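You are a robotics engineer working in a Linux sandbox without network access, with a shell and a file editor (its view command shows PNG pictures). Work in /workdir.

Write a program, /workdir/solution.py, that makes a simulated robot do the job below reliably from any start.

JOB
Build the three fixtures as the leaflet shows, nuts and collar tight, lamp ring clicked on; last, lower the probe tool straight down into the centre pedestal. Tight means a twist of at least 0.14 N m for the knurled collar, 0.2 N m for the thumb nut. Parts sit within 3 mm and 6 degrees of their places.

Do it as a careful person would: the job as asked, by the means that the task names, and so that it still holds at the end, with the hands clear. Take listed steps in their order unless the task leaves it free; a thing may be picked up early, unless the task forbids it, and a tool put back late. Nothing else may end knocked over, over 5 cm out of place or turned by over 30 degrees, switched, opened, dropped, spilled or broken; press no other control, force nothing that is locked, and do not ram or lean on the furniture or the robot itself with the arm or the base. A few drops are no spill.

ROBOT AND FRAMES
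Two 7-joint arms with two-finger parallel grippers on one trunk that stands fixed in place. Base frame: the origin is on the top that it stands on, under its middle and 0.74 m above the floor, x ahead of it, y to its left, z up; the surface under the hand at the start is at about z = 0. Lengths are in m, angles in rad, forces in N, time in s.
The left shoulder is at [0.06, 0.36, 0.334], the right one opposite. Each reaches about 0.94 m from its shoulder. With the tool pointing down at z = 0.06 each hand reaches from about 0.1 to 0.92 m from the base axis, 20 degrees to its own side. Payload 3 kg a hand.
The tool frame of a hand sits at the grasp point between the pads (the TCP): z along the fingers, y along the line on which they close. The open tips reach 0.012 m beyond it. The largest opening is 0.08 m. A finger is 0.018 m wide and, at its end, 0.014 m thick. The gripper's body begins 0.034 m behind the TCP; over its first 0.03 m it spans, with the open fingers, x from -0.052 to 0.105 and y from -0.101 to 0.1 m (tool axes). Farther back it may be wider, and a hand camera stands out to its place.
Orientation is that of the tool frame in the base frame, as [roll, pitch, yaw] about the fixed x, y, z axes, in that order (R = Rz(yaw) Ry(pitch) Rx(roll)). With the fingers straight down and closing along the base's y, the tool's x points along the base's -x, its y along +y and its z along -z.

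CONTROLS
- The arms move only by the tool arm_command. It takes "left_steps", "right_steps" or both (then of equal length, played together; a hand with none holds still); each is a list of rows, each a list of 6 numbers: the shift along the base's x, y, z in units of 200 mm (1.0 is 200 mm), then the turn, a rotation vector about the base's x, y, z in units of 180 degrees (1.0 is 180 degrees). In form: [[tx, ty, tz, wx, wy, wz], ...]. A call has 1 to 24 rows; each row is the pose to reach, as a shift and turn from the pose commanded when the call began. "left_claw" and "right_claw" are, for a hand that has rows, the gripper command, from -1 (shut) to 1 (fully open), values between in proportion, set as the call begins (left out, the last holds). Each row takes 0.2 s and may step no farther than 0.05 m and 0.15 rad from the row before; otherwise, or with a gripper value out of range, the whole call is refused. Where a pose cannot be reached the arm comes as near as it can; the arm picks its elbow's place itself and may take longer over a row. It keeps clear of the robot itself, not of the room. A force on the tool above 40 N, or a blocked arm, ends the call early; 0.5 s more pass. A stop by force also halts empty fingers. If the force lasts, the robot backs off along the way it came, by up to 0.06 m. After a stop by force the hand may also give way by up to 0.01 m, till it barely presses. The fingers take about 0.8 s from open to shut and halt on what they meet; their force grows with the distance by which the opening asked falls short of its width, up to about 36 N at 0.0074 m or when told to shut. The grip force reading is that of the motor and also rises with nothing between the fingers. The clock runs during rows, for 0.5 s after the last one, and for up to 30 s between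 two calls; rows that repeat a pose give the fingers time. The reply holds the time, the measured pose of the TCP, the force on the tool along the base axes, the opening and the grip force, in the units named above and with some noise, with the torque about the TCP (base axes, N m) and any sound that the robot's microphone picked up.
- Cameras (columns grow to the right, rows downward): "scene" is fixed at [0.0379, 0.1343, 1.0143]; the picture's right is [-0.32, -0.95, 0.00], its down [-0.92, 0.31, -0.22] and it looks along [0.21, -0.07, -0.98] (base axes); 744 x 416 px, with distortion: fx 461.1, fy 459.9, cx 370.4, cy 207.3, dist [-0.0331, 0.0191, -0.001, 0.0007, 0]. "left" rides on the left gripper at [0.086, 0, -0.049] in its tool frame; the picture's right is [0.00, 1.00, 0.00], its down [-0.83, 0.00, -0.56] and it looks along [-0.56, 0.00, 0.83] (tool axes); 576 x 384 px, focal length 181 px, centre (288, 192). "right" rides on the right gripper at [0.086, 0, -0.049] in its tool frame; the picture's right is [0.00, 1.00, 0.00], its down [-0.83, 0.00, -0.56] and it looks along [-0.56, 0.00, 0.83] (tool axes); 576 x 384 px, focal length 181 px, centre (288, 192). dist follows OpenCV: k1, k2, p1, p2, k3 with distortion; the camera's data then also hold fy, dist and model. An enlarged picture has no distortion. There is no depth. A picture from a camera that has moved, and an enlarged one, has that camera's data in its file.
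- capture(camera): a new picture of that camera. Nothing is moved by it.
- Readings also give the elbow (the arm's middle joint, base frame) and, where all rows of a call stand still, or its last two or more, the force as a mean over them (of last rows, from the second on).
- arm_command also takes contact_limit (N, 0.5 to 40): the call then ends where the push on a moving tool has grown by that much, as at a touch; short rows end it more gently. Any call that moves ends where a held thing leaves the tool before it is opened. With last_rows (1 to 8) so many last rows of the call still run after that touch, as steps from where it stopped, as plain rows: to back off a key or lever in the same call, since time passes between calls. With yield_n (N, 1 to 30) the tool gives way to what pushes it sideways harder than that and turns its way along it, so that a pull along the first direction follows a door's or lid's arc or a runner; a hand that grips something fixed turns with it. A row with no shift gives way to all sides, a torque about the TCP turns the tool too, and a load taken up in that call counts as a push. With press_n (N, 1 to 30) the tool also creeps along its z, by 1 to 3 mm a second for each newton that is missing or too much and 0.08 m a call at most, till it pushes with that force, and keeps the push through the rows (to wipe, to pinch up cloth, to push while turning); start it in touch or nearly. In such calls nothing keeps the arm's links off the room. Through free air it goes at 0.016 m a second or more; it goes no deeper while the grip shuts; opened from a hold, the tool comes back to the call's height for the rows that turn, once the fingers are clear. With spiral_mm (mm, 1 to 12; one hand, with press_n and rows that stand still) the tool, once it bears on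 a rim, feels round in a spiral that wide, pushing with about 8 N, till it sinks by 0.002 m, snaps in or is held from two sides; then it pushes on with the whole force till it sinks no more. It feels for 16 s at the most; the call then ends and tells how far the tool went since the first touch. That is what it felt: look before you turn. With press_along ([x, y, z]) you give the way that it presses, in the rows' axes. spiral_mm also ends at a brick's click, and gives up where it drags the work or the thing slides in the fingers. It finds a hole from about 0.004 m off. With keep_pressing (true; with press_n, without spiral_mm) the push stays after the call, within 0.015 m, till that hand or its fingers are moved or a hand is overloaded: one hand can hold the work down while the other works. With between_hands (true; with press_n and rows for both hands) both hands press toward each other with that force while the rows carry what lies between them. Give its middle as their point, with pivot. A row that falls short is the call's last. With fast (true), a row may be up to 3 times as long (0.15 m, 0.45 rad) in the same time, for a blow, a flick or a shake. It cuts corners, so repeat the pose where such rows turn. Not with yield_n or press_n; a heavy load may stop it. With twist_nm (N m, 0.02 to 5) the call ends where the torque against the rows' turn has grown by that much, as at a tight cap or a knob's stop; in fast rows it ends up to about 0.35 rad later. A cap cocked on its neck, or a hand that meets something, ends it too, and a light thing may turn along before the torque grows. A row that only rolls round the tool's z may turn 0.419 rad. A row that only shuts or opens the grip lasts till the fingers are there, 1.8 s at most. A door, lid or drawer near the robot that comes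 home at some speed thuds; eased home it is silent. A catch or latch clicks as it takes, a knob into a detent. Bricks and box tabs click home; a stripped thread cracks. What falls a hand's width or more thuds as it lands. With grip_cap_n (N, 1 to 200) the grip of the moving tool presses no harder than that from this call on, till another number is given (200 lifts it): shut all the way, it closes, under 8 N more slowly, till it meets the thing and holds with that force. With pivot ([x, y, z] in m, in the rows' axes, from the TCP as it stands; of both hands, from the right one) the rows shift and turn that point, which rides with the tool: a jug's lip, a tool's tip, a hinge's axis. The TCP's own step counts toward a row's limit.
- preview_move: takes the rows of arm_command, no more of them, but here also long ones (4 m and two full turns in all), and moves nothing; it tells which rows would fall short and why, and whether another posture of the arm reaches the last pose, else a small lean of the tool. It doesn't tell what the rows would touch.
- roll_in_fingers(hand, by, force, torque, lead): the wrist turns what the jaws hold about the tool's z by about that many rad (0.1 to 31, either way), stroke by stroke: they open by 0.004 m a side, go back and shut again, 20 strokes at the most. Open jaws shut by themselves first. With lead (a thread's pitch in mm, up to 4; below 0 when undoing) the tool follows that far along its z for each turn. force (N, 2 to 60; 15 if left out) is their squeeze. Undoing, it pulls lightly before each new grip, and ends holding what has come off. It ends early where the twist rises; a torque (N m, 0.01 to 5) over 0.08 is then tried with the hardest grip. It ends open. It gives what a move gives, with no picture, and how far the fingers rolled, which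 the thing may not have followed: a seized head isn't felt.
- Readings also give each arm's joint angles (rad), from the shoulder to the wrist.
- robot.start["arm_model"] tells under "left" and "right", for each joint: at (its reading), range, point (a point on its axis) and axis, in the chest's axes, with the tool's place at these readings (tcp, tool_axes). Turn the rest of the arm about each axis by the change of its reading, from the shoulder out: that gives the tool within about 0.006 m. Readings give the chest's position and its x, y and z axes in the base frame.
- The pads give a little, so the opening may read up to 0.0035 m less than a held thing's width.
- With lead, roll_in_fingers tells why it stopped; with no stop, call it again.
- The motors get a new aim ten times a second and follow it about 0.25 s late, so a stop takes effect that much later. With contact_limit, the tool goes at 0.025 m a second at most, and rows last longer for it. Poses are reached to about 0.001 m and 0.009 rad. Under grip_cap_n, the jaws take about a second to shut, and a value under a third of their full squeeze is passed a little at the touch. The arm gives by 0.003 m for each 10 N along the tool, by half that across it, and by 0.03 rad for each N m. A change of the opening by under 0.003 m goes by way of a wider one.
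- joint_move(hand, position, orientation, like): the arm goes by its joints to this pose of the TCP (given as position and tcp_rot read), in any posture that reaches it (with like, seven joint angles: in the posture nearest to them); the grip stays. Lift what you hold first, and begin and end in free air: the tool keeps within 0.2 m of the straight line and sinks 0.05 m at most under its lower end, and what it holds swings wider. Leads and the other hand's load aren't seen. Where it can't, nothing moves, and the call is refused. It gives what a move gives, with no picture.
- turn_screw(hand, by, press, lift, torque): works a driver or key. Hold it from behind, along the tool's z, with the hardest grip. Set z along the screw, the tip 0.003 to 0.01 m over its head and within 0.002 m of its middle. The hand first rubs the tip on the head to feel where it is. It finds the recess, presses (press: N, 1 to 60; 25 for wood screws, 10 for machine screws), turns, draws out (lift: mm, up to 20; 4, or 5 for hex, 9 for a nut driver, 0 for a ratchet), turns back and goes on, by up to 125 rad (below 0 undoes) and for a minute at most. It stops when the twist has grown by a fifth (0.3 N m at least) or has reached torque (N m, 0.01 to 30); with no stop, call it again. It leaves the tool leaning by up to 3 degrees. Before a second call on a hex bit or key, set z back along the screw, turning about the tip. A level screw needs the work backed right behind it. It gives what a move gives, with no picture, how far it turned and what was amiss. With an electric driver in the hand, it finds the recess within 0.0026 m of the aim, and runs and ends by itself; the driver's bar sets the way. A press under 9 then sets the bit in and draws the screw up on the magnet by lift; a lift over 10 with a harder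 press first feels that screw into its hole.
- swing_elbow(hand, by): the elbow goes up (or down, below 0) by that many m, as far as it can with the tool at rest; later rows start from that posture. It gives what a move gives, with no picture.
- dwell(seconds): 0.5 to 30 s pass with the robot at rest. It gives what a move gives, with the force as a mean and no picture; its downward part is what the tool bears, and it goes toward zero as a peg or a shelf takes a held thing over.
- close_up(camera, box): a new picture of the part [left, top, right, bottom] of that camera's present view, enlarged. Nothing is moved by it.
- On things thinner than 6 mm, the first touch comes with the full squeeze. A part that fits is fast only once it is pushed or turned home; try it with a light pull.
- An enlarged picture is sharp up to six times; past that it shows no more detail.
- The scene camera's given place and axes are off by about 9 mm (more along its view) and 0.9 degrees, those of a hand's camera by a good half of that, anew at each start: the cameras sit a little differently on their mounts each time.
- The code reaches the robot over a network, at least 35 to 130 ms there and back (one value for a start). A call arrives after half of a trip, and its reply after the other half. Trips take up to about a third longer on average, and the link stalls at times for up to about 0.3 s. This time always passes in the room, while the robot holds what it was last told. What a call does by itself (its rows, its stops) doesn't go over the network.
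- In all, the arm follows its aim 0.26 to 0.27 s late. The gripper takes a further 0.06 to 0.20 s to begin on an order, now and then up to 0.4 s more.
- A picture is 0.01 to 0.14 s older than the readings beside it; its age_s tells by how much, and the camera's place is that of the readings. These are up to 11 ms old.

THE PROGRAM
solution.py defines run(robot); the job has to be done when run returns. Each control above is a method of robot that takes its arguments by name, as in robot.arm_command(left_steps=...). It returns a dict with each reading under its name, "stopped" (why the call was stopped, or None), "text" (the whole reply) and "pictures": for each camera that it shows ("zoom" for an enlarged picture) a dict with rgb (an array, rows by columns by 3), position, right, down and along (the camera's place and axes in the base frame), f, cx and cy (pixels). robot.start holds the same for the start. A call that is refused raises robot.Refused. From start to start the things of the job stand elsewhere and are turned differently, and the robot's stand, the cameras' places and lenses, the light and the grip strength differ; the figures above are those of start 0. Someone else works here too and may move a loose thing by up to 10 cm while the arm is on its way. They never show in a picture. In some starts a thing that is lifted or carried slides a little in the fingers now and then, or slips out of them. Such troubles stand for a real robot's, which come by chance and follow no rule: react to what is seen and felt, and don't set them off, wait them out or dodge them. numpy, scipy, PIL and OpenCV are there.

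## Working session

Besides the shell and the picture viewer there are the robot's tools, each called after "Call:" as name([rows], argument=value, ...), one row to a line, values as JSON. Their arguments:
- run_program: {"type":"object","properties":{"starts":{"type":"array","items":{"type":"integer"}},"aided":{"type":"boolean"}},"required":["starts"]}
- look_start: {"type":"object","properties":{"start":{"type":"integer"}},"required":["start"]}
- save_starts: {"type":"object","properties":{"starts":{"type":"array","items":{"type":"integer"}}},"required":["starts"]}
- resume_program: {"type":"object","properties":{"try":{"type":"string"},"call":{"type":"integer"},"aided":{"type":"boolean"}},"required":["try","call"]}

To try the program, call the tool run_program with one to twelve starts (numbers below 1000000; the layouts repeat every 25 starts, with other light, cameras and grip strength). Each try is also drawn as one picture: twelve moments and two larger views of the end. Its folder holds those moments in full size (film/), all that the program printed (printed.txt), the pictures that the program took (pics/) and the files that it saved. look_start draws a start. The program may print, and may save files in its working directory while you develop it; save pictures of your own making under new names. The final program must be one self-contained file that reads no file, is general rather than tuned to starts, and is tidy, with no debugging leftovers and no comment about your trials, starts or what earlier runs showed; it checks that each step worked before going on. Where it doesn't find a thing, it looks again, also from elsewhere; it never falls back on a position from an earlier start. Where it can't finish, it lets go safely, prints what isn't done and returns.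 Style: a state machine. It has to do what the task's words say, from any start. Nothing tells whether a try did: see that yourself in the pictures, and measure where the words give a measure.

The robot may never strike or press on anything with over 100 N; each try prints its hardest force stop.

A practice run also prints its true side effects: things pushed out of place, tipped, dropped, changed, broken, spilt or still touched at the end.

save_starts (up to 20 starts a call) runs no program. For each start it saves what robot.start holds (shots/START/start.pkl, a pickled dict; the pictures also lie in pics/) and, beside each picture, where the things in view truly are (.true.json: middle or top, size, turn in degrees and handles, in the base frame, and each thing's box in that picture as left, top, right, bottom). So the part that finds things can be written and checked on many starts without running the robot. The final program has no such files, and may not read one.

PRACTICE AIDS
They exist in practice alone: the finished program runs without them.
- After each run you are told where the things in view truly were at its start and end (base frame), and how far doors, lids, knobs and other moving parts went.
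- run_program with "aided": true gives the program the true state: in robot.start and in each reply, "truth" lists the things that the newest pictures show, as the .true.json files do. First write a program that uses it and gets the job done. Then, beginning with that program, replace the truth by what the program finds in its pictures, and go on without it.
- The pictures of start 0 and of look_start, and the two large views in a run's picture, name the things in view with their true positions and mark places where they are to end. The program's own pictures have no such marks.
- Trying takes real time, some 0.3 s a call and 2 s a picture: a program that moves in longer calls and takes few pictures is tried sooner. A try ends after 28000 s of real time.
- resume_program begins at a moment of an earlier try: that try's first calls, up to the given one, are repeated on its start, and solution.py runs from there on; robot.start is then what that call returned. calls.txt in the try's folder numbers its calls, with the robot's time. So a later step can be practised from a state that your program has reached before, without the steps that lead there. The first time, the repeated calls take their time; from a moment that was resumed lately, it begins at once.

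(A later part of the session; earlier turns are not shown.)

```bash
cd /workdir && sed -n 420,580p src/g_job.py
```

```text
            self.back_off(arm, grip)
            self.unreachable.append((arm, pose * grip.pose))
            return self.retry(problem, State.INSPECT)
        self.held = grip.pose.inv().shifted(arm.pose.to_local((pose * grip.pose).p) * [1, 0, 1])
        if self.step.thread and self.seated(pose, self.step.thread):
            return State.SCREW if self.step.twist else State.CLICK
        return State.CARRY

    def carry(self):
        path = self.delivery(self.chosen, self.held.inv())
        if self.travel(self.arm, *path) or not self.holding():
            return State.RECOVER
        if self.chosen.purpose is Purpose.FETCH:
            self.arm.touch(path[-1].shifted(UP * 0.3 * MM), 3)
        return {Purpose.SEAT: State.ALIGN, Purpose.FETCH: State.RELEASE, Purpose.PASS: State.TAKE}[self.chosen.purpose]

    def take(self):
        """The other hand takes the part by its top, and the first lets go."""
        part, giver, sequel = self.part, self.arm, self.chosen.sequel
        taker, grip, guess = sequel.arm, sequel.grip, self.arm.pose * self.held
        if self.travel(taker, guess * grip.pose * STAND_OFF, guess * grip.pose, opening=grip.width + CLEARANCE):
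            self.park(taker)
            return State.RECOVER
        views = [self.sight(arm, (part, guess), margin=10 * MM) for arm in self.arms]
        views = [view.behind(other.blockers) for view, other in zip(views, views[::-1])]
        pose = self.in_both_views(guess, views).pose
        problem = self.close_on(taker, pose * grip.pose, grip) if self.holding() else "it is gone"
        loser = taker if problem else giver
        if not problem:
            self.held = grip.pose.inv().shifted(taker.pose.to_local((pose * grip.pose).p) * [1, 0, 1])
        self.back_off(loser, grip if problem else self.chosen.grip, STAND_OFF)
        self.chosen = self.chosen if problem else sequel
        self.park(loser)
        return State.RECOVER if problem or not self.holding() else State.CARRY

    def recover(self):
        """After a carry that went wrong: takes the part back, or looks for it if it has left the fingers."""
        arm, origin = self.arm, self.scene[self.part]
        if self.holding():
            self.unreachable.append((arm, origin * self.chosen.grip.pose))
            self.chosen = self.chosen._replace(goal=origin, purpose=Purpose.FETCH)
            return self.retry("the way was blocked", State.CARRY)
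        centre, self.held = (arm.pose * self.held).p, None
        arm.move(arm.pose * HOVER, speed=0.1)
        return self.retry("it slipped out of the fingers", self.seek(centre))

    # ------------------------------------------------------------ putting it in

    def align(self):
        """Measures the held part and its host in one picture."""
        step, arm, goal = self.step, self.arm, self.chosen.goal
        host = self.scene[step.host]
        on_plate = step.host is BASE_PLATE
        view = self.sight(arm, (self.part, arm.pose * self.held), (self.part, goal) if on_plate else (step.host, host))
        held = self.in_hand(view)
        self.held = view.hand.inv() * held.pose
        if not on_plate:
            fit = self.refine(step.host, host, [view], 2 * MM if step.host is CORE else MM, [(held.pose, self.part.shape)])
            if fit.support > LIKELY:
                self.scene[step.host] = fit.pose
        skew = wrap(self.scene[step.host].yaw - self.scene[BASE_PLATE].yaw, np.pi)
        self.skew = skew if step.host is CORE and abs(skew) > 2.5 * DEG else 0.0
        self.chosen = self.chosen._replace(goal=Pose(self.scene.seat(step).p, goal.R))
        return State.INSERT

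    def height(self):
        """How far the held part is above its goal."""
        return (self.arm.pose * self.held).p[2] - self.chosen.goal.p[2]

    def insert(self):
        step, arm = self.step, self.arm
        seated, allowed = self.chosen.goal * Pose.level((0, 0, 0), self.skew) * self.held.inv(), step.thread + 2.2 * MM
        arm.settle(seated.shifted(UP * (step.depth + 1.5 * MM)))
        self.link.heard = ""
        arm.touch(seated.shifted(-UP * 6 * MM), 7)
        before = np.inf
        while self.holding() and allowed < self.height() < before - 1.5 * MM:
            before = self.height()
            arm.move(arm.aim, rest=2, press_n=10, press_along=[0, 0, -1], spiral_mm=min(2 + self.failures, 4))
        if not self.holding():
            return State.RECOVER
        if self.height() > allowed + (0 if step.thread else np.clip(step.depth - 5 * MM, 0, 4 * MM)):
            arm.move(self.delivery(self.chosen, self.held.inv())[0], speed=0.04, rest=2)
            return self.retry("it did not go in", State.ALIGN)
        if self.skew:
            turns = (-self.skew - np.sign(self.skew) * SLOT_PLAY, -self.skew)
            arm.move(*(arm.aim.shifted(UP * MM).turned(UP * angle, np.zeros(3)) for angle in turns), rest=2)
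        return State.SCREW if step.twist else State.CLICK if step.click else State.RELEASE

    def screw(self):
        """Starts the thread under a light push, then turns the part down, setting the fingers back after every few strokes."""
        arm, twist = self.arm, self.step.twist
        rim = self.chosen.goal.p + UP * (TIP + self.part.height / 2 + 0.5 * MM)
        stroke = min(arm.roll(arm.aim) + (45 * arm.side + 145) * DEG, 145 * DEG)
        arm.move(arm.aim.turned(-UP * stroke, np.zeros(3)), press_n=4, press_along=[0, 0, -1], twist_nm=twist)
        arm.set_opening(self.chosen.grip.width + CLEARANCE)
        for _ in range(14):
            arm.move(Pose.level(rim, arm.pose.yaw), speed=0.03, rest=1)
            reply = self.link.call("roll_in_fingers", hand=arm.hand, by=10, force=20, torque=twist * 1.5, lead=1.0)
            arm.aim = arm.pose
            if reply["stopped"] or "stopped:" in reply["text"]:
                break
        self.fastened = "rose to the torque" in reply["text"]
        return State.RELEASE

    def click(self):
        """Presses the part home until it is heard to snap on, or holds against a light pull."""
        arm = self.arm
        if "snap" not in self.link.heard:
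            arm.move(arm.aim, rest=10, press_n=self.step.click, press_along=[0, 0, -1])
            arm.move(arm.aim, rest=4, press_n=1, press_along=[0, 0, -1])
        if "snap" not in self.link.heard and not arm.touch(arm.aim.shifted(UP * 5 * MM), 4):
            arm.move(self.delivery(self.chosen, self.held.inv())[0], speed=0.04, rest=2)
            return self.retry("it did not click on", State.ALIGN)
        self.fastened = True
        return State.RELEASE

    def release(self):
        goal = self.chosen.goal
        self.scene[self.part] = Pose(np.r_[(self.arm.pose * self.held).p[:2], goal.p[2]], goal.R)
        self.held, self.inspected = None, False
        self.back_off(self.arm, self.chosen.grip)
        return State.CHECK

    def check(self):
        """Looks at the part where it was left."""
        guess = self.scene[self.part]
        fit = self.refine(self.part, guess, [self.sight(self.arm, (self.part, guess))], 3 * MM)
        if fit.support < SURE or self.chosen.purpose is Purpose.SEAT and not self.seated(fit.pose):
            return State.INSPECT
        self.scene[self.part] = fit.pose
        return State.PLAN

    # ------------------------------------------------------------ ending

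    def give_up(self):
        """Puts back what the hand holds, and tells what is left to do."""
        if self.held and self.holding():
            place = self.scene[self.part] * self.held.inv()
            self.travel(self.arm, place.shifted(UP * 14 * MM))
            self.arm.touch(self.arm.aim.shifted(-UP * (self.arm.aim * self.held).p[2]), 3)
            self.arm.set_opening(self.chosen.grip.width + CLEARANCE)
        self.held = None
        print(f"Stopped at the {self.part.name}: {self.problem}.")
        print("Not done:", ", ".join(step.part.name for step in STEPS[self.done:]))
        return State.RETIRE

    def retire(self):
        for arm in self.arms:
            self.park(arm)
        return State.DONE


def run(robot):
    Job(robot).run()
```

```bash
cd /workdir && cat src/e_arm.py; cat hooks.py
```

```text
# ---------------------------------------------------------------- the arms

# The hand frame is the tool frame turned over: z runs up the fingers, the camera sits at -x.
FLIP = np.diag([-1.0, 1.0, -1.0])
CAMERA = Pose([-0.086, 0, 0.049], turn([0, -np.arcsin(0.5617), 0]) @ np.array([[0, 1, 0], [1, 0, 0], [0, 0, -1.0]]))
FOCAL, PICTURE = 181.1, np.array([576, 384])
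FULL_OPENING = 80 * MM
TIP, FINGER = 12 * MM, 14 * MM
MAST_FOOT = np.array([-0.02, 0, 0])
GENTLE = 0.09
NO_WAY = "there is no way there"


@lru_cache(maxsize=64)
def gripper(opening):
    """The hand as prisms in the hand frame, the two fingertips last."""
    half = opening / MM / 2
    shape = [box(32, 101, 12, 34, 100, kind="bulk"), box(12, 20, 2, 39, 75, u=41, kind="bulk"),
             box(10, 13, 2, 42, 72, u=-86, kind="bulk"), box(38, 13, 2, 54, 75, u=-70, kind="bulk"),
             rod(55, 100, 250, kind="bulk")]
    for half_u, half_v, low, high in ((10.5, 13, 18, 34), (10.5, 10, 5, 18), (9, 7, -12, 5)):
        shape += [box(half_u, half_v, 1, low, high, v=side * (half + half_v), kind="bulk") for side in (-1, 1)]
    return shape


def hand_pose(p, yaw, lean=0.0):
    """lean > 0 points the fingers toward the camera's side."""
    return Pose(p, turn(UP * yaw) @ turn([0, lean, 0]))


Shot = namedtuple("Shot", "picture pose opening")


class Link:
    """The robot with its newest readings and the sounds that it has heard."""

    def __init__(self, robot):
        self.robot, self.readings, self.heard = robot, robot.start, ""

    def call(self, control, **arguments):
        reply = getattr(self.robot, control)(**arguments)
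        if "left_position" in reply:
            self.readings = reply
        self.heard += "".join(line for line in reply["text"].splitlines() if line.startswith("heard"))
        return reply


class Chain:
    """The seven joints of an arm."""

    def __init__(self, model, chest):
        self.at, self.axes = np.array(model["at"]), unit(np.array(model["axis"]))
        self.points = np.add(model["point"], chest)
        self.low, self.high = np.transpose(model["range"]) + [[0.02], [-0.02]]
        self.hand = Pose(np.add(model["tcp"], chest), Rotation.from_matrix(np.transpose(model["tool_axes"])).as_matrix() @ FLIP)

    def forward(self, joints):
        """The hand's pose, and how it changes with each joint."""
        link, axes, points = Pose(), [], []
        for R, axis, point in zip(turn(self.axes * (joints - self.at)[:, None]), self.axes, self.points):
            axes.append(link.R @ axis)
            points.append(link.to_world(point))
            link = link * Pose(point - R @ point, R)
        hand = link * self.hand
        return hand, np.hstack([np.cross(axes, hand.p - points) / 0.3, axes]).T

    def solve(self, pose, joints):
        """The joint angles near these that reach the pose, or None."""
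        for _ in range(25):
            hand, slope = self.forward(joints)
            miss = np.r_[(pose.p - hand.p) / 0.3, turn_of(pose.R @ hand.R.T)]
            if np.linalg.norm(miss) < 0.004:
                return joints
            for _ in range(2):
                change = slope.T @ np.linalg.solve(slope @ slope.T + 3e-4 * np.eye(6), miss)
                slope = slope * ~((joints <= self.low) & (change < 0) | (joints >= self.high) & (change > 0))
            joints = np.clip(joints + change * min(1, 0.3 / np.abs(change).max()), self.low, self.high)
        return None

    def follow(self, joints, poses):
        """The joint angles after going through the poses, or None."""
        for pose in poses:
            if joints is not None:
                joints = self.solve(pose, joints)
        return joints


class Arm:
    """One arm with its gripper and camera. Its poses are hand frames; aim is the one last commanded."""

    def __init__(self, link, hand):
        self.link, self.hand = link, hand
        self.side = 1 if hand == "left" else -1
        start = link.robot.start
        self.chain = Chain(start["arm_model"][hand], start["chest position"])
        self.shoulder = self.chain.points[0]
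        self.base = self.shoulder * [1, 1, 0]
        self.other_arm = self.shoulder * [1, -1, 0] + [0.05, -0.03 * self.side, 0]
        self.mount, self.aim = CAMERA, self.pose
        self.shots = [Shot(start["pictures"][hand], self.pose, self.opening)]
        self.match_readings()

    def reading(self, name):
        return self.link.readings[f"{self.hand}_{name}"]

    @property
    def pose(self):
        R = Rotation.from_euler("xyz", self.reading("tcp_rot")).as_matrix()
        return Pose(self.reading("position"), R @ FLIP)

    @property
    def opening(self):
        return self.reading("opening")

    @property
    def joints(self):
        return np.array(self.reading("joint angles"))

    @property
    def upright(self):
        """The joint angles that the arm would have where it is, with its elbow upright."""
        return (self.posture([self.aim]) or [self.joints])[0]

    def bearing(self, point):
        return np.arctan2(point[1] - self.base[1], point[0] - self.base[0])

    def roll(self, pose):
        """The hand's yaw as seen from the arm's base, on the branch that the last joint can reach."""
        middle = -45 * DEG * self.side
        return wrap(pose.yaw - self.bearing(pose.p) - middle) + middle

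    def between(self, a, b, stride):
        """Poses from a to b along an arc round the arm's base, no more than the stride (shift, turn) apart."""
        ends = np.array([np.r_[np.linalg.norm((pose.p - self.base)[:2]), self.bearing(pose.p), pose.p[2], self.roll(pose),
                               turn_of(turn(-UP * pose.yaw) @ pose.R)] for pose in (a, b)])
        change = ends[1] - ends[0]
        if abs(wrap(change[3])) < 25 * DEG:
            change[3] = wrap(change[3])
        length = np.linalg.norm(change[:3] * [1, ends[:, 0].max(), 1])
        angle = np.hypot(change[1] + change[3], np.linalg.norm(change[4:])) + 0.3 * np.linalg.norm(change[4:])
        n = max(int(np.ceil(max(length / stride[0], angle / stride[1]))), 1)
        rows = ends[0] + np.arange(1, n + 1)[:, None] / n * change
        return [Pose(self.base + [r * np.cos(bearing), r * np.sin(bearing), z], turn(UP * (bearing + roll)) @ turn(swing))
                for r, bearing, z, roll, *swing in rows]

    def trace(self, path, stride=(0.03, 0.3)):
        poses = list(path[:1])
        for pose in path[1:]:
            poses += self.between(poses[-1], pose, stride)
        return poses

    def posture(self, path):
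        """Joint angles at the start and the end of the path, with the elbow upright, or None."""
        seed = np.array([-self.side * self.bearing(path[0].p), 0, 0, 2.4, 0, 0.7, self.side * self.roll(path[0])])
        first = self.chain.solve(path[0], seed)
        last = self.chain.follow(first, self.trace(path))
        if last is None or max(first[3], last[3]) > self.chain.high[3] - 0.015 or abs(last[2]) > 0.9:
            return None
        return first, last

    def steps(self, start, poses):
        rows = [np.r_[(pose.p - start.p) / 0.2, turn_of(pose.R @ start.R.T) / np.pi] for pose in poses]
        return {f"{self.hand}_steps": np.round(rows, 6).tolist()}

    def move(self, *path, opening=None, speed=0.22, rest=0, **options):
        """Goes through the poses of the path and rests there for so many rows. Returns why it was stopped, or None."""
        poses = self.trace((self.aim,) + path, (speed * 0.2, 0.14))
        poses += poses[-1:] * rest
        if opening is not None:
            options[f"{self.hand}_claw"] = float(np.clip(2 * opening / FULL_OPENING - 1, -1, 1))
        for k in range(0, len(poses) - 1, 24):
            reply = self.link.call("arm_command", **self.steps(poses[k], poses[k + 1:k + 25]), **options)
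            stopped = reply["stopped"] or (NO_WAY if "out of reach" in reply["text"] else None)
            if stopped:
                break
        self.aim, way = poses[-1], poses[-1].p - poses[0].p
        if stopped and "contact_limit" in options:
            self.aim = self.aim.shifted(way * ((self.pose.p - self.aim.p) @ way) / (way @ way))
        if "press_n" in options or np.linalg.norm(self.aim.p - self.pose.p) > 5 * MM:
            self.aim = self.pose
        return stopped

    def swing(self, goal, joints):
        """Goes to the goal by turning the joints evenly to these angles. Returns why it was stopped, or None."""
        legs = int(np.abs(joints - self.joints)[:6].max() / 1.1) + 1
        for number, like in enumerate(np.linspace(self.joints, joints, legs + 1)[1:], 1):
            pose = goal if number == legs else self.chain.forward(like)[0]
            try:
                stopped = self.link.call("joint_move", hand=self.hand, position=pose.p.tolist(), like=like.tolist(),
                                         orientation=Rotation.from_matrix(pose.R @ FLIP).as_euler("xyz").tolist())["stopped"]
            except self.link.robot.Refused:
                return NO_WAY
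            self.aim = self.pose if stopped else pose
            if stopped:
                return stopped
        return None

    def ways(self, first, last, count, bows):
        """For each bow the hand's poses during an even turn of the joints, with the way bent aside by that bow."""
        hands = [(self.chain.forward(first + share * (last - first))[0], np.sin(np.pi * share)) for share in np.linspace(0, 1, count)]
        return [[hand.shifted(bow * share) for hand, share in hands] for bow in bows]

    def glide(self, goal, first, last, bow):
        """Takes the hand gently to the goal, on the bowed way between these postures. Returns why it was stopped, or None."""
        way, poses = self.ways(first, last, 100, [bow])[0], [self.aim]
        for pose, following in zip(way, way[1:]):
            if len(self.between(poses[-1], following, (GENTLE * 0.2, 0.14))) > 1:
                poses.append(pose)
        return self.move(*poses[1:], goal, speed=GENTLE) if self.can_follow(*poses[1:], goal) else NO_WAY

    def settle(self, pose, above=UP):
        """Comes down to the pose in shrinking steps and works off what is missing, as finely as the arm steps."""
        gap = np.linalg.norm(pose.p - self.aim.p)
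        self.move(*[pose.shifted(above * back * MM) for back in (20, 9, 4, 1.5, 0) if back * MM < max(gap - MM, 5 * MM)])
        raised = pose.shifted(above * 2 * MM)
        for share in (0.3, 0.6, 0.6):
            miss, swing = self.pose.p - pose.p, turn_of(self.pose.R @ pose.R.T)
            if np.abs(miss).max() < 0.75 * MM and np.abs(swing).max() < 0.5 * DEG:
                break
            self.aim = Pose(pose.p + share * miss, turn(share * swing) @ pose.R)
            self.move(raised, pose, raised, pose)

    def touch(self, pose, force):
        """Creeps toward the pose until it meets that force. Returns why it was stopped, or None."""
        return self.move(pose, speed=0.0125, contact_limit=force)

    def set_opening(self, opening):
        return self.move(self.aim, opening=opening)

    def wrist(self, pose):
        flange, axis = pose.to_world(UP * 0.207), pose.R[:, 2]
        inward = self.shoulder + UP * 0.1 - flange
        return flange + 0.088 * unit(inward - axis * (inward @ axis))

    def apart(self, pose):
        """How far the arm at this pose is from the camera's mast, and from the room that the other arm takes up while parked."""
        reach, mast = (self.wrist(pose) - self.base)[:2], (MAST_FOOT - self.base)[:2]
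        beside = np.linalg.norm(mast - reach * np.clip(mast @ reach / (reach @ reach), 0, 1))
        return min(np.linalg.norm((pose.to_world(UP * 0.15) - self.other_arm)[:2]) - 0.2, 2 * (beside - 0.13))

    def slack(self, pose):
        """A quick measure of how far the pose is from the limits of the elbow and the last joint, and from the robot itself."""
        span = np.linalg.norm(self.wrist(pose) - self.shoulder)
        return min(span - 0.221, (0.705 - span) / 2, (155 * DEG - abs(self.roll(pose) + 45 * DEG * self.side)) / 10, self.apart(pose) / 2)

    def can_follow(self, *path):
        poses = self.trace((self.aim,) + path)
        rows = poses[:0:-(len(poses) // 25 + 1)][::-1]
        return "every row is in reach" in self.link.call("preview_move", **self.steps(poses[0], rows))["text"]

    def eye_at(self, point, yaw, lean=0.0):
        """The hand pose that puts the camera at the point."""
        pose = hand_pose((0, 0, 0), yaw, lean)
        return pose.shifted(point - (pose * CAMERA).p)

    def match_readings(self):
        """Finds by how much the places given with the pictures differ from the arm's readings."""
        given = [given_camera(shot.picture) for shot in self.shots]
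        misses = [camera.p - (shot.pose * CAMERA).p for camera, shot in zip(given, self.shots)]
        rows = [np.c_[np.eye(3), camera.R[:, 2]] for camera in given] + [[0, 0, 0.1, 0]]
        x = np.linalg.lstsq(np.vstack(rows), np.r_[np.concatenate(misses), 0], rcond=None)[0]
        self.bias, self.given_mount = x[:3], CAMERA * Pose(UP * x[3])

    def view(self, shot):
        hand = given_camera(shot.picture).shifted(-self.bias) * self.given_mount.inv()
        return View(shot.picture, hand, self.mount, [(hand, gripper(shot.opening))])

    def shoot(self, window=None):
        """A picture, or an enlarged window (left, top, right, bottom) of it."""
        if window is None:
            picture = self.link.call("capture", camera=self.hand)["pictures"][self.hand]
        else:
            picture = self.link.call("close_up", camera=self.hand, box=[int(x) for x in window])["pictures"]["zoom"]
        return Shot(picture, self.pose, self.opening)

    def look(self, points, margin=4):
        """The sharpest picture that shows all the points."""
        q = (self.pose * self.mount).to_local(np.atleast_2d(points))
        pixels = np.clip(PICTURE / 2 + FOCAL * q[:, :2] / np.maximum(q[:, 2:], 0.01), 0, PICTURE)
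        low, high = pixels.min(0) - margin, pixels.max(0) + margin
        size = np.ceil(np.clip(((high - low) / PICTURE).max(), 1 / 6, 1) * 192) * PICTURE / 192
        corner = np.clip(np.round((low + high - size) / 2), 0, PICTURE - size)
        return self.shoot(np.r_[corner, corner + size])




# ======================= development hooks
import pickle, time, io, re, traceback
from PIL import Image
np.set_printoptions(precision=2, suppress=True, linewidth=200)
cv2.setNumThreads(1)
_LOG = open('log.txt', 'w')
_N = {'calls': 0, 'state': 0, 'pic': 0}
def log(*a):
    _print(*a, file=_LOG, flush=True)
_print = print
def show(P): return '(%.1f %.1f %.1f y%.1f t%.1f)' % (*(P.p * 1000), P.yaw / DEG, P.tilt / DEG)
def overlay(view, items, gamma=0.7):
    im = (255 * (view.smooth / 255) ** gamma).astype(np.uint8)
    for shape, pose in items:
        e = Edges(shape, pose, view, 0.6 * MM, np.clip(shape_size(shape) / 25, 0.6 * MM, 3 * MM))
        if not len(e.points): continue
        e.match(0.4 * MM); ok = (np.abs(e.errors(pose)) < np.maximum(0.45 * MM, 1.1 * e.scale)) & (e.weight > 0.25)
        for p, o in zip(e.pixels, ok):
            cv2.circle(im, tuple(int(round(x * 16)) for x in p), 12, (0, 255, 0) if o else (255, 0, 255), -1, cv2.LINE_AA, 4)
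    return Image.fromarray(im).rotate(180)
_KINDS = {k.name: k for k in [BASE_PLATE, LEAFLET, PARTS_RACK, TOOL_RACK, STAND] + [s.part for s in STEPS]}
class _P(pickle.Pickler):
    def persistent_id(s, o):
        if isinstance(o, Kind): return ('kind', o.name)
        if isinstance(o, Link): return ('link', '')
        if isinstance(o, State): return ('state', o.name)
        if isinstance(o, Purpose): return ('purpose', o.name)
        if isinstance(o, type) and o.__name__ in globals() and globals()[o.__name__] is o and o.__module__ == Pose.__module__: return ('class', o.__name__)
class _U(pickle.Unpickler):
    def persistent_load(s, i):
        return _KINDS[i[1]] if i[0] == 'kind' else s.link if i[0] == 'link' else State[i[1]] if i[0] == 'state' else Purpose[i[1]] if i[0] == 'purpose' else globals()[i[1]]
def dump(o, f): 
    with open(f, 'wb') as h: _P(h).dump(o)
_call = Link.call
def _logged(self, control, **k):
    t = time.time()
    try: r = _call(self, control, **k)
    except self.robot.Refused as e:
        log('  *REFUSED', control, e); raise
    _N['calls'] += 1
    if control in ('capture', 'close_up'): return r
    if control == 'preview_move':
        log('   #%d preview %s' % (_N['calls'], 'ok' if 'every row is in reach' in r['text'] else r['text'][:150])); return r
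    h = k.get('hand') or ('left' if 'left_steps' in k else 'right')
    opts = {a: (round(b, 3) if isinstance(b, float) else b) for a, b in k.items() if 'steps' not in a and a not in ('hand', 'position', 'orientation', 'like')}
    R = Rotation.from_euler('xyz', r[h + '_tcp_rot']).as_matrix() @ FLIP
    said = ' | '.join(l for l in r['text'].split('\n') if not re.match(r'(clock|left_|right_|chest|left joints|right joints|stops so far)', l) and l.strip())
    said = re.sub('the force on the tool changed by as much as was asked[^|]*', 'TOUCH', said).replace('; the commanded pose is now the measured one', '').replace(' tool went since the first touch', '').replace('it sank and bears again, or is held from two sides', 'SANK').replace('stopped in row', 'stop row').replace(' (right hand)', '').replace(' (left hand)', '')
    log(('  *' if said or 'press_n' in k or 'contact_limit' in k or control not in ('arm_command', 'joint_move') else '   ') + '#%d t%.0f %s%s %s %s -> %s o%.1f F%s T%s q%s %s' % (_N['calls'], r['clock'], h[0], len(k.get(h + '_steps', '')), '' if control == 'arm_command' else control, opts or '',
        show(Pose(r[h + '_position'], R)), r[h + '_opening'] * 1000, r[h + '_wrist_force'], r[h + '_ft_torque'], str(np.round(r[h + '_joint angles'], 1).tolist()).replace(' ', ''), said[:420]))
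    return r
Link.call = _logged
def _watch(name, get):
    f = getattr(Job, name)
    def g(self, *a, **k):
        r = f(self, *a, **k)
        kind, guess, views = get(self, *a, **k)
        _N['pic'] += 1
        log('  FIT%d %s %s sup %.2f n%d d=%s %s' % (_N['pic'], name, kind.name, r.support, r.count, (r.pose.p - guess.p) * 1000, show(r.pose)))
        overlay(views[0], [(kind.shape, r.pose)]).save('fit%03d.jpg' % _N['pic'], quality=88)
        dump((kind, guess, r.pose, [(v.__dict__ | {'smooth': v.smooth.round().astype(np.uint8), 'known': None, 'fields': {}, 'strange': None}) for v in views]), 'fit%03d.pkl' % _N['pic'])
        return r
    setattr(Job, name, g)
_watch('refine', lambda self, kind, guess, views, shift, also=(), **k: (kind, guess, [v.behind(self.scene.blockers(kind, guess.p) + list(also)) for v in views]))
_watch('in_hand', lambda self, view, *a, **k: (self.part, view.hand * self.held, [view]))
_watch('slanted', lambda self, guess, views: (self.part, guess, views))
_watch('tumbled', lambda self, guess, views: (self.part, guess, views))
_watch("in_both_views", lambda self, guess, views: (self.part, guess, views))
_enter = Job.enter
STOP = lambda job, state: False
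def _entered(self, state):
    _N['state'] += 1
    if STOP(self, state): return State.DONE
    keep = {k: v for k, v in self.__dict__.items() if not (k in ('tiles', 'overviews') and state.value > State.MAP.value)}
    if state.value > State.MAP.value:
        for a in self.arms: a.shots = []
    if state.name in ('MAP', 'NEXT_STEP', 'PLAN', 'GRASP', 'ALIGN', 'INSERT', 'SCREW', 'CLICK', 'SEARCH', 'DRAG', 'CARRY', 'RELEASE', 'INSPECT', 'TAKE'):
        dump((state, keep, dict(_N)), 'state%03d.pkl' % _N['state'])
    extra = ''
    if state is State.APPROACH: extra = '%s grip %s w%.0f goal %s %s' % (self.arm.hand, show(self.chosen.grip.pose), self.chosen.grip.width * 1000, show(self.chosen.goal), self.chosen.purpose.name)
    if state is State.RELEASE and self.held: extra = 'height %.2f' % (self.height() * 1000)
    log('S%d #%d %s %s real %.0f %s' % (_N['state'], _N['calls'], state.name, self.part.name if self.done < len(STEPS) else '', time.time() - _T0, extra))
    r = _enter(self, state)
    if state is State.MAP:
        for k, t in self.scene.things.items(): log('    ', k.name, show(t.pose))
    return r
Job.enter = _entered
def print(*a):
    _print(*a); log('PRINT', *a)
_T0 = time.time()
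RESUME = None
def run(robot):
    try:
        if RESUME is None:
            return Job(robot).run()
        import base64, zlib
        u = _U(io.BytesIO(zlib.decompress(base64.b64decode(RESUME)))); u.link = Link(robot)
        state, keep, n = u.load(); _N.update(n); _N['state'] -= 1
        job = Job.__new__(Job); job.tiles, job.overviews = {}, {}; job.__dict__.update(keep)
        if 'left_position' not in robot.start: u.link.call('dwell', seconds=0.5)
        old = job.scene; job.scene = Scene(job.arms); job.spots = getattr(job, 'spots', [])
        for k, t in old.things.items(): job.scene[k] = t.pose
        for a in job.arms: a.other_arm = Arm.OTHER(a)
        resumed(job, state)
    except Exception:
        log(traceback.format_exc()); raise
def resumed(job, state): job.run(state)
_ih = Job.in_hand
def _in_hand(self, view):
    r = _ih(self, view)
    guess, shape, frame = view.hand * self.held, self.part.shape, (view.hand.R, view.hand.p)
    spread = np.array([0.5 * MM, 0.25 * MM, 0.3 * MM, 0.004, 0.01, 0.004 * bool(self.part.period)])
    slid = search_shape(shape, guess, [view], step_grid((4 * MM, MM), 0, (8 * MM, MM), 0, (12 * DEG, 3 * DEG), 0), spread * [2, 1, 10, 1, 6, 1], *frame)
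    log('    slid %.2f %.2f' % (r.support, slid.support), view.hand.to_local(slid.pose.p) * 1000 - self.held.p * 1000, turn_of(guess.R.T @ slid.pose.R) / DEG)
    return r
Job.in_hand = _in_hand
Arm.OTHER = lambda a: a.shoulder * [1, -1, 0] + [0.05, -0.03 * a.side, 0]
_search = Job.search
def search(self):
    n = len(self.leads); r = _search(self)
    if not n and self.leads: log('  *leads', ' '.join('%s t%d' % (np.round(l.to_world(self.part.middle) * 1000).astype(int), l.tilt / DEG) for l in self.leads))
    return r
Job.search = search
```

```bash
cd /workdir && cat src/b_parts.py; cat ls1; cat lq; cat ed.py
```

```text
# ---------------------------------------------------------------- the things of the job
# Sizes in mm. A thing's frame has its origin under its middle, u along the row and v away from the robot.

class Kind:
    """What a thing looks like.

    face: the height of the outline by which it is searched for.
    period: the turn after which it looks the same (0 for a round thing).
    paint: a prism inside it, on whose outline the colour is read.
    tint: its colour against the table's, as log red/green and log blue/green.
    topples: the turns about u and v, in degrees, after which it can also lie still.
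    """

    def __init__(self, name, shape, face=0, period=360, paint=None, tint=(0, 0), topples=()):
        self.name, self.shape, self.paint, self.tint = name, shape, paint, np.array(tint)
        self.face, self.period = face * MM, period * DEG
        self.height = max(prism.high for prism in shape)
        self.middle = UP * self.height / 2
        self.size = shape_size(shape)
        self.reach = np.hypot(self.size, self.height / 2)
        self.skin = skin(shape)
        self.rests = [self.grounded(Pose(-self.middle).turned(np.r_[angles, 0] * DEG, self.middle)) for angles in [(0, 0), *topples]]

    def attitudes(self, stride):
        """Poses with the thing's middle at the origin, turned every way."""
        for tilt in np.linspace(0, np.pi, round(np.pi / stride) + 1):
            yaws = np.linspace(0, 2 * np.pi, max(round(2 * np.pi * np.sin(tilt) / stride), 1), endpoint=False)
            for yaw, spin in product(yaws, np.arange(0, max(self.period - DEG, DEG), stride)):
                yield Pose((0, 0, 0), turn(UP * yaw) @ turn([tilt, 0, 0]) @ turn(UP * spin)) * Pose(-self.middle)

    def grounded(self, pose, level=0.0):
        """The pose shifted up or down so that the thing's lowest point is at this level."""
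        return pose.shifted(UP * (level - self.lowest(pose)))

    def at_rest(self, pose):
        """The thing let down to lie still in the nearest way that it can, with its middle over the origin."""
        ups = [turn(UP * yaw) @ rest.R[2] for rest in self.rests for yaw in np.arange(0, 2 * np.pi, self.period or DEG)]
        up = pose.R @ max(ups, key=lambda up: up @ pose.R[2])
        R = turn(np.cross(up, UP) / np.sinc(np.arccos(min(up[2], 1)) / np.pi)) @ pose.R
        return self.grounded(Pose(-R @ self.middle, R))

    def lowest(self, pose):
        return pose.to_world(self.skin)[:, 2].min()


SIDE, OVER = (90, 0), (180, 0)
RUST, BRASS, RED = (0.6, -0.38), (0.22, -0.7), (1.2, 0.08)
BASE_PLATE = Kind("base plate", [
    box(178.4, 58.3, 0, 0, 12, v=0.6), pocket(46.7, 26.7, 0, 12, u=-118, kind="line"),
    pocket(31.7, 40.75, 0, 12, v=11, kind="line"), pocket(52.7, 26.7, 0, 12, u=122, kind="line"),
    rod(2.5, 12, 20.5, -158, -18, "bulk"), rod(2.5, 12, 22, -22.2, 0, "bulk"), rod(2.5, 12, 22, 22.2, 0, "bulk"),
    rod(2.5, 12, 19.5, 106, 0, "bulk"), rod(3, 12, 37, -86.2, 0, "bulk"), rod(3, 12, 38, 158.7, 0, "bulk"),
    pocket(178, 9, 0, 12, v=-48, kind="print"), *(pocket(6, 6, 0, 12, u, 50, "print") for u in (-169, 169))],
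    12, 360, pocket(170, 50, 0, 10))
PARTS_RACK = Kind("parts rack", [box(84.5, 16.5, 0, 3, 13.5), box(98.5, 16.6, 0, 0, 3)],
                  13.5, 180, pocket(80, 13, 0, 8), RUST)
TOOL_RACK = Kind("tool rack", [box(84, 14, 0, 38.4, 49.5), box(98, 14, 0, 0, 3),
                               box(3, 14, 0, 3, 38.4, u=-81), box(3, 14, 0, 3, 38.4, u=81)],
                 49.5, 180, pocket(80, 11, 0, 42), RUST)
LEAFLET = Kind("leaflet", [box(210, 148.5, 0, -1, 0, v=148.5)])
LEAFLET.skin += UP * 4 * MM  # a wider berth, since a hand's edge could pass between the points of so large a face
LEAFLET_SLOPE = 62 * DEG
STAND = Kind("plate stand", [box(28, 15, 0, 0, 3), box(2, 15, 0, 3, 11, u=-11), box(2, 15, 0, 3, 11, u=11)],
             3, 180, pocket(25, 12, 0, 2), RUST)

ROTARY = Kind("rotary base", [
    box(46, 26, 3, 0, 12), hole(10.3, 12, -14), hole(3.7, 12, 32), hole(2.8, 12, -40, -18),
    rod(1.9, 12, 16.3, -30, 12), rod(1.9, 12, 16.3, 2, -12), bore(3.4, 32), bore(2.85, -40, -18)],
    12, 360, pocket(42, 22, 0, 9), topples=[OVER])
NEST = Kind("nest base", [
    box(51.7, 25.8, 3, 0, 12.5), pocket(31.4, 20.45, 0, 12.6, u=-16), hole(3, 8.6, -16), hole(3.55, 12.6, 36.5),
    bore(3.45, -16), bore(3.3, 36.5)], 12.6, 360, pocket(48, 22, 0, 9), topples=[OVER])
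PEDESTAL = Kind("pedestal block", [
    box(30.4, 39.9, 3, 0, 5.1), box(13.4, 13.4, 0, 5.1, 33.5, v=-11), rod(11, 33.5, 39.7, 0, -11),
    hole(8.85, 39.7, 0, -11), rod(9.1, 5.1, 15, 0, 25.3), hole(7.5, 15, 0, 25.3),
    hole(3.1, 5.1, -22.5, -11), hole(3.1, 5.1, 22.5, -11), bore(3.1, -22.5, -11), bore(3.1, 22.5, -11)],
    5.1, 360, pocket(27, 36, 0, 4), topples=[(117, 0), (0, 120), (0, -120), (-144, 0)])
HOUSING = Kind("reader housing", [
    box(30.8, 19.9, 4, 0, 14.4), pocket(26.9, 16, 2, 14.4), hole(2.9, 12.9, 16, 5)],
    14.4, 360, pocket(26, 16, 0, 12), (0.12, -0.7), [OVER])
STEEL = Kind("steel plate", [
    box(21.8, 18.85, 2, 0, 4.9), hole(10.85, 4.9), hole(2.8, 4.9, -16, 12), hole(2.8, 4.9, 16, -12),
    bore(10.85), bore(2.8, -16, 12), bore(2.8, 16, -12)], 4.9, 180, pocket(18, 15, 8, 4), topples=[OVER])
NUTS = [Kind(name, [rod(12.2, 7, 16.9), hole(3.25, 16.9), rod(7.45, 0, 7), bore(4.2)], 16.9, 0, hole(8, 15), BRASS, [(57, 0), SIDE, OVER])
        for name in ("first thumb nut", "second thumb nut")]
BLUE_RING = Kind("blue ring", [rod(14.9, 0, 9), hole(11, 9), bore(11)], 9, 0, hole(13, 8), (-0.68, 0.56), [SIDE])
LAMP_RING = Kind("lamp ring", [rod(11.3, 0.1, 9.3), hole(3.15, 9.5), bore(9.6)], 9.5, 0, hole(7.5, 9), RED, [SIDE, OVER])
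COLLAR = Kind("knurled collar", [rod(13.65, 0, 13), hole(8.8, 13), bore(11.2)], 13, 0, hole(11.2, 12), topples=[SIDE, OVER])
CELL = Kind("green cell", [rod(7.1, 17.5, 23.4), rod(2.1, 23.4, 24.8), rod(7.1, 0, 17.5), bore(6.6)],
            23.4, 0, hole(3, 22), topples=[SIDE])
CHROME = Kind("chrome barrel", [rod(9.9, 12.3, 35.3), hole(8.2, 36), hole(7.15, 35.2), rod(9.9, 1, 12.3), bore(9),
                                rod(8.7, 0, 1, kind="bulk")],
              36, 0, hole(8.5, 35), topples=[SIDE, OVER])
CORE = Kind("brass core", [rod(8.9, 23.6, 30.8), pocket(1.75, 4.5, 0, 30.8), rod(6.85, 0.9, 23.6), bore(6.1),
                           rod(5.8, 0, 1, kind="bulk")], 30.8, 180, hole(6.5, 29), BRASS, [(85, 0), OVER])
CONTACT = Kind("spring contact", [rod(5.4, 0.9, 36.7), rod(1.75, 36.7, 40.1), bore(4.6), rod(4.3, 0, 1, kind="bulk")],
               37, 0, hole(3.5, 25), RED, [SIDE])
BARREL = Kind("pedestal barrel", [rod(8.55, 0, 61.8), hole(2.4, 62), bore(5.85)], 62, 0, hole(5.5, 60), topples=[SIDE, OVER])
PROBE = Kind("probe tool", [
    box(14.6, 9.9, 3.5, 51.5, 64), box(9.1, 7.8, 0, 47, 51.5), box(6.35, 6.35, 0, 35.4, 47), rod(1.1, 0, 35.4),
    pocket(3.8, 5.7, 0, 64, u=-8.3), pocket(3.8, 5.7, 0, 64, u=8.3), box(20.5, 1.5, 0, 54, 58, kind="bulk")],
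    64, 180, pocket(11, 7, 0, 60), topples=[(87, 0), OVER])
KEY = Kind("key tool", [
    box(15.7, 10.7, 3.5, 45.2, 61.3), box(10.8, 9.1, 0, 39.6, 45.2), box(8.35, 8.35, 0, 24.5, 39.6),
    box(1.33, 3.9, 0, 0, 24.5), pocket(3.8, 5.7, 0, 61.3, u=-9.5), pocket(3.8, 5.7, 0, 61.3, u=9.5),
    box(21.5, 1.5, 0, 50, 54, kind="bulk")], 61.3, 180, pocket(12, 8, 0, 57), topples=[(84, 0), OVER])
STYLUS = Kind("stylus tool", [
    box(13.8, 10.35, 3.5, 53.6, 68.7), box(8.9, 8.9, 0, 49, 53.6), box(7.1, 7.1, 0, 38, 49), rod(2.44, 0, 38),
    pocket(3.8, 5.7, 0, 68.7, u=-7.55), pocket(3.8, 5.7, 0, 68.7, u=7.55), box(19.5, 1.5, 0, 58, 62, kind="bulk")],
    68.7, 180, pocket(10, 7, 0, 64), topples=[(84, 0), OVER])
TOOLS = (PROBE, KEY, STYLUS)

# What each rack holds: the part, its place along the rack and the height of its foot.
SLOTS = {PARTS_RACK: ((CHROME, -63, 4), (CORE, -21, 4), (CONTACT, 21, 4), (BARREL, 63, 4)),
         TOOL_RACK: ((PROBE, -56, 14.5), (KEY, 0, 25.5), (STYLUS, 56, 12))}


class Thing:
    """A thing of some kind and where it was last seen."""

    def __init__(self, kind, pose):
        self.kind, self.pose, self.points = kind, pose, pose.to_world(kind.skin)


#!/bin/bash
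# one line per step: what happened
python3 - "$@" <<'E'
import re,sys
for d in sys.argv[1:]:
    print('==',d); cur=None; out=''; ns=0
    for l in open(d+'/log.txt'):
        m=re.match(r'S(\d+) #(\d+) (\w+) (.*?) real (\d+) ?(.*)',l)
        if m:
            if m[3]!='SEARCH' and ns: out+=' search×%d'%ns; ns=0
            if m[3]=='NEXT_STEP': out+='\nS%s %ss %s:'%(m[1],m[5],m[4])
            elif m[3]=='APPROACH': out+=' %s%s'%(m[6].split()[-1].lower(),m[6][0].upper())
            elif m[3]=='SEARCH': ns+=1
            elif m[3]=='INSPECT': out+=' insp'
            elif m[3]=='GIVE_UP': out+=' GIVEUP(S%s)'%m[1]
        elif 'DROP' in l: out+=' DROP(%s)'%','.join('%.0f'%float(x) for x in re.findall(r'-?[\d.]+',l))
        elif l.startswith('PRINT') and 'Not done' not in l and 'Stopped' not in l: out+=' [%s]'%re.sub(r'it |the ','',l.split(': ',1)[1].strip())[:22]
        elif 'passed its limit' in l: out+=' 40N!'
        elif 'spiral' in l: out+=' spiral'
        elif 'REFUSED' in l: out+=' refused'
        elif 'Traceback' in l: out+=' CRASH'
    print('\n'.join(x for x in out.split('\n') if x and not re.fullmatch(r'S\d+ \d+s [a-z ]*:( insp)?( fetch[LR])?( seat[LR])?',x)))
E
#!/bin/bash
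# lq dir [from-pattern] [n] : compact log from the first line that matches
W=${W:-210} ./lg $1 | grep -vE "FIT.*sup (0.[89]|1)" | sed -E 's/grip \([^)]*\) //; s/stop row [0-9]+: //; s/([0-9]\.[0-9]{2})[0-9]{5,}/\1/g; s/the force on the tool passed its limit at 40 N.*/40N!/' | sed -n "/${2:-S}/,\$p" | head -${3:-40}
def sub(f,a,b):
    f='src/'+f if '/' not in f and f[1]=='_' else f
    s=open(f).read(); assert s.count(a)==1,(f,a[:60],s.count(a)); open(f,'w').write(s.replace(a,b))
def between(f,a,b,new):
    f='src/'+f if '/' not in f and f[1]=='_' else f
    s=open(f).read(); assert s.count(a)==1,(f,a,s.count(a)); i=s.index(a); j=s.index(b,i+1) if b else len(s); open(f,'w').write(s[:i]+new+s[j:])
```

```bash
cd /workdir && ls runs | tail -12; for d in runs/044_start13 runs/044_start6; do echo == $d; W=330 ./lg $d | sed -n '/ SCREW /,$p' | grep -vE "FIT" | sed -E 's/q\[[^]]*\]//' | head -45 | cut -c1-300; done
```

```text
038_start6
038_start7
039_start7
040_start5
040_start7
041_start5
041_start7
042_start7
043_start12
043_start13
044_start13
044_start6
== runs/044_start13
== runs/044_start6
```

```bash
cd /workdir && sed -n 1,140p src/f_plan.py
```

```text
# ---------------------------------------------------------------- the steps of the leaflet

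CLEARANCE = 8 * MM


class Grip(namedtuple("Grip", "pose width")):
    """The hand's pose in a part's frame, and the width that the jaws meet there."""

    def fits(self, opening):
        return -4.5 * MM < opening - self.width < 1.5 * MM


def closing_ways(widths):
    """The hand's yaws at which the jaws fit round a part of these widths, each with the width that they meet."""
    ways = [(way * DEG, widths[way // 90 % len(widths)] * MM) for way in range(0, 360, 15 if len(widths) == 1 else 90)]
    return [(way, width) for way, width in ways if width + CLEARANCE < FULL_OPENING]


def tip_drop(lean):
    """How far the lowest edge of a leaning finger is below the TCP."""
    cos, sin = np.cos(lean), abs(np.sin(lean))
    return max(TIP * cos + 6 * MM * sin, 9 * MM * (cos + sin))


# Where the jaws can meet a part (its own frame): the point between them, the line on which they close,
# the width there, and how far to the side of that point the pads may be.
Pinch = namedtuple("Pinch", "point across width aside")


class Step:
    """How one part goes onto its host. Places and widths are in mm.

    seat: where the part's foot ends, and entry: the height at which it first meets anything (host's frame).
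    tips: where the fingertips hold the part (its own frame); along: how far to either side of that they may be.
    widths: how wide it is there, across v and across u; a round part has one.
    waist: the height at which the other hand holds it to pass it over, and its widths there if they differ.
    brim: the places (u, v) at which that hand can also hold its foot, from above and below.
    thread: how far a screwed part is screwed down, and twist: the torque that it is to hold.
    click: the push that snaps a part on.
    """

    def __init__(self, part, host, seat, entry, tips, widths, waist, along=0, brim=(), thread=0, twist=0.0, click=0.0):
        self.part, self.host, self.thread, self.twist, self.click = part, host, thread * MM, twist, click
        self.seat, self.depth = Pose(np.array(seat) * MM), (entry - seat[2]) * MM
        sideways = sorted({0, -along, along})
        self.holds = [((tips + turn(UP * way)[:, 0] * aside) * MM, way, width) for aside in sideways for way, width in closing_ways(widths)]
        self.waist = [Pinch((UP * waist[0] + turn(UP * way)[:, 0] * aside) * MM, turn(UP * way)[:, 1], width, 0)
                      for aside in sideways for way, width in closing_ways(waist[1:] or widths)]
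        self.waist += [Pinch(np.r_[place, waist[0]] * MM, UP * way, 2 * waist[0] * MM, 0) for place in brim for way in (1, -1)]
        rise = min(max(prism.high for prism in bodies(part.shape) if prism.low < tips[2] * MM) - (tips[2] + 2.5) * MM, 7 * MM)
        self.neck = [Pinch(place + UP * rise, turn(UP * way)[:, 1], width, 0) for place, way, width in self.holds]
        self.ends = [Pinch(part.middle, UP * way, part.height, aside * MM) for way in (1, -1) for aside in (0, -5, 5)
                     if part.size < 15 * MM]

    def grips(self, lean=0.0):
        """Hand poses in the part's frame that hold it from its top."""
        return [Grip(hand_pose(tips + UP * tip_drop(lean), way, lean), width) for tips, way, width in self.holds]

    def grips_from_above(self, pose, pinches, lean):
        """Hand poses in the part's frame that make these pinches on it as it lies at this pose.

        A flat part that leans on something can also be taken by its edges with the jaws level.
        """
        part, grips = self.part, []
        floor, flat = part.lowest(pose) + 1.2 * MM, part.period and part.height < part.size
        for pinch in pinches:
            across, point = pose.R @ pinch.across, pose.to_world(pinch.point)
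            slant = abs(across[2])
            if slant > (0.6 if part.period or abs(pose.R[2, 2]) > 0.5 or pinch.across[2] else 0.14):
                continue
            for line in [across] + [unit(across * [1, 1, 0])] * bool(flat and 0.1 < slant < 0.45):
                along, needed = unit(np.cross(line, UP)), (slant - abs(line[2])) * pinch.width / 2
                depth = min(needed + 7 * MM, point[2] - floor - abs(line[2]) * (pinch.width / 2 + 18 * MM))
                if depth > needed:
                    hand = Pose(point, np.c_[along, line, np.cross(along, line)]) * hand_pose((pinch.aside, 0, tip_drop(lean) - depth), 0, lean)
                    grips.append(Grip(pose.inv() * hand, pinch.width))
        return grips


STEPS = [
    Step(ROTARY, BASE_PLATE, (-118.2, 0, 12), 37, (0, 0, 2.5), (52, 92), (6,), along=28),
    Step(PEDESTAL, BASE_PLATE, (0, 11, 12), 22, (0, -11, 18), (27.2, 27.2), (2.5, 79.8, 60.8), brim=product((-25, 25), (-31, 0, 31))),
    Step(NEST, BASE_PLATE, (122, 0, 11.7), 38, (0, 0, 2.5), (51.8, 103.6), (6,), along=34),
    Step(NUTS[0], BASE_PLATE, (-86.2, 0, 24), 37, (0, 0, 8), (24.4,), (12,), thread=6, twist=0.2),
    Step(NUTS[1], BASE_PLATE, (158.7, 0, 24.4), 38, (0, 0, 10.5), (24.4,), (12,), thread=6, twist=0.2),
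    Step(CHROME, ROTARY, (-14, 0, 4.2), 12, (0, 0, 20), (19.8,), (6,)),
    Step(STEEL, ROTARY, (-14, 0, 12), 40, (0, 0, 1.2), (37.8, 43.6), (2.5,), along=13),
    Step(CORE, CHROME, (0, 0, 13), 36, (0, 0, 24.5), (17.6,), (6, 13.6)),
    Step(BLUE_RING, CHROME, (0, 0, 12.9), 44, (0, 0, 2.2), (29.8,), (4.5,)),
    Step(CONTACT, PEDESTAL, (0, -11, 10), 39.7, (0, 0, 31), (10.6,), (10,)),
    Step(CELL, PEDESTAL, (0, 25.3, 6.3), 15, (0, 0, 15.5), (14.1,), (0,)),
    Step(BARREL, PEDESTAL, (0, -11, 19.7), 50.5, (0, 0, 44), (17,), (22,)),
    Step(COLLAR, BARREL, (0, 0, 14.3), 62, (0, 0, 6), (27.2,), (6.5,), thread=4, twist=0.14),
    Step(LAMP_RING, BARREL, (0, 0, 55), 62, (0, 0, 2.2), (22.6,), (5,), thread=2, click=20),
    Step(HOUSING, NEST, (-16, 0, 8.6), 12.6, (0, 0, 5.5), (39.8, 61.6), (7,), along=12),
    Step(KEY, CORE, (0, 0, 10.4), 30.8, (0, 0, 47), (21.4, 99), (24, 16.7, 16.7)),
    Step(STYLUS, HOUSING, (16, 5, 1.8), 14.4, (0, 0, 55), (20.7, 99), (33.5, 14.2, 14.2)),
    Step(PROBE, LAMP_RING, (0, 0, -24.6), 10, (0, 0, 52), (19.8, 99), (31.5, 12.7, 12.7)),
]


# ---------------------------------------------------------------- planning

HOVER = Pose(UP * 45 * MM)
STAND_OFF = Pose(UP * 70 * MM)
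MAST = [box(85, 35, 10, 0, 80), rod(35, 80, 400, *MAST_FOOT[:2] / MM)]
# Where the hands can meet, the lowest places first, and how far their wrists then lean away from the robot.
MEETINGS = [tuple(Pose((x, y, z), turn([0, pitch * DEG, 0])) for z in heights
                  for x, y, pitch in ((0.42, -0.04, 0), (0.4, 0, -20), (0.23, 0, 30), (0.35, 0, 10)))
            for heights in ((0.07, 0.1, 0.13), (0.16, 0.19), (0.24, 0.33))]
Purpose = Enum("Purpose", "SEAT FETCH PASS DRAG")
Plan = namedtuple("Plan", "arm grip goal purpose sequel", defaults=[None])
LEANS = np.array([-25, -15, 0, 15, 25, 35, 40, 45, 50, 55]) * DEG
Route = namedtuple("Route", "up down bow joints_up joints_over joints_at_end")


def room(hand, opening, points):
    """The gap between the hand and the nearest of the points, or the table; 20 mm at the most."""
    shape, up, most = gripper(opening), hand.R[2], 0.02
    u, v, half_u, half_v, corner, middle, half_height = np.transpose([prism.measures for prism in shape])
    lows = hand.p[2] + up @ [u, v, middle] - np.abs(up) @ [half_u + corner, half_v + corner, half_height]
    local = hand.to_local(points[points[:, 2] > lows.min() - 0.2 * MM])
    x, y, z = np.abs(local[:, 0]), np.abs(local[:, 1]), local[:, 2]
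    at_fingers = (x < 0.011 + most) & (y < opening / 2 + 0.026 + most) & (z > -TIP - most)
    at_body = (x < 0.125) & (y < 0.125) & (z > 0.034 - most)
    tips = hand.p[2] - tip_drop(np.arctan2(up[0], up[2])) - abs(up[1]) * (opening / 2 + FINGER)
    return min(distance(shape, local[at_fingers | at_body]).min(initial=most), lows[:-2].min(), most if tips > -3 * MM else tips)


def part_room(kind, pose, points):
    """The gap between a part and the nearest of the points; 30 mm at the most."""
    return distance(kind.shape, pose.to_local(nearby(points, pose.to_world(kind.middle), kind.reach + 0.03))).min(initial=0.03)


def same_hold(kind, a, b):
    """Whether two grips differ only by a turn after which the part looks the same."""
    return np.allclose(a.pose.p, b.pose.p) and (not kind.period or abs(wrap(a.pose.yaw - b.pose.yaw, kind.period)) < DEG)


def hands_fit(giver, taker):
```

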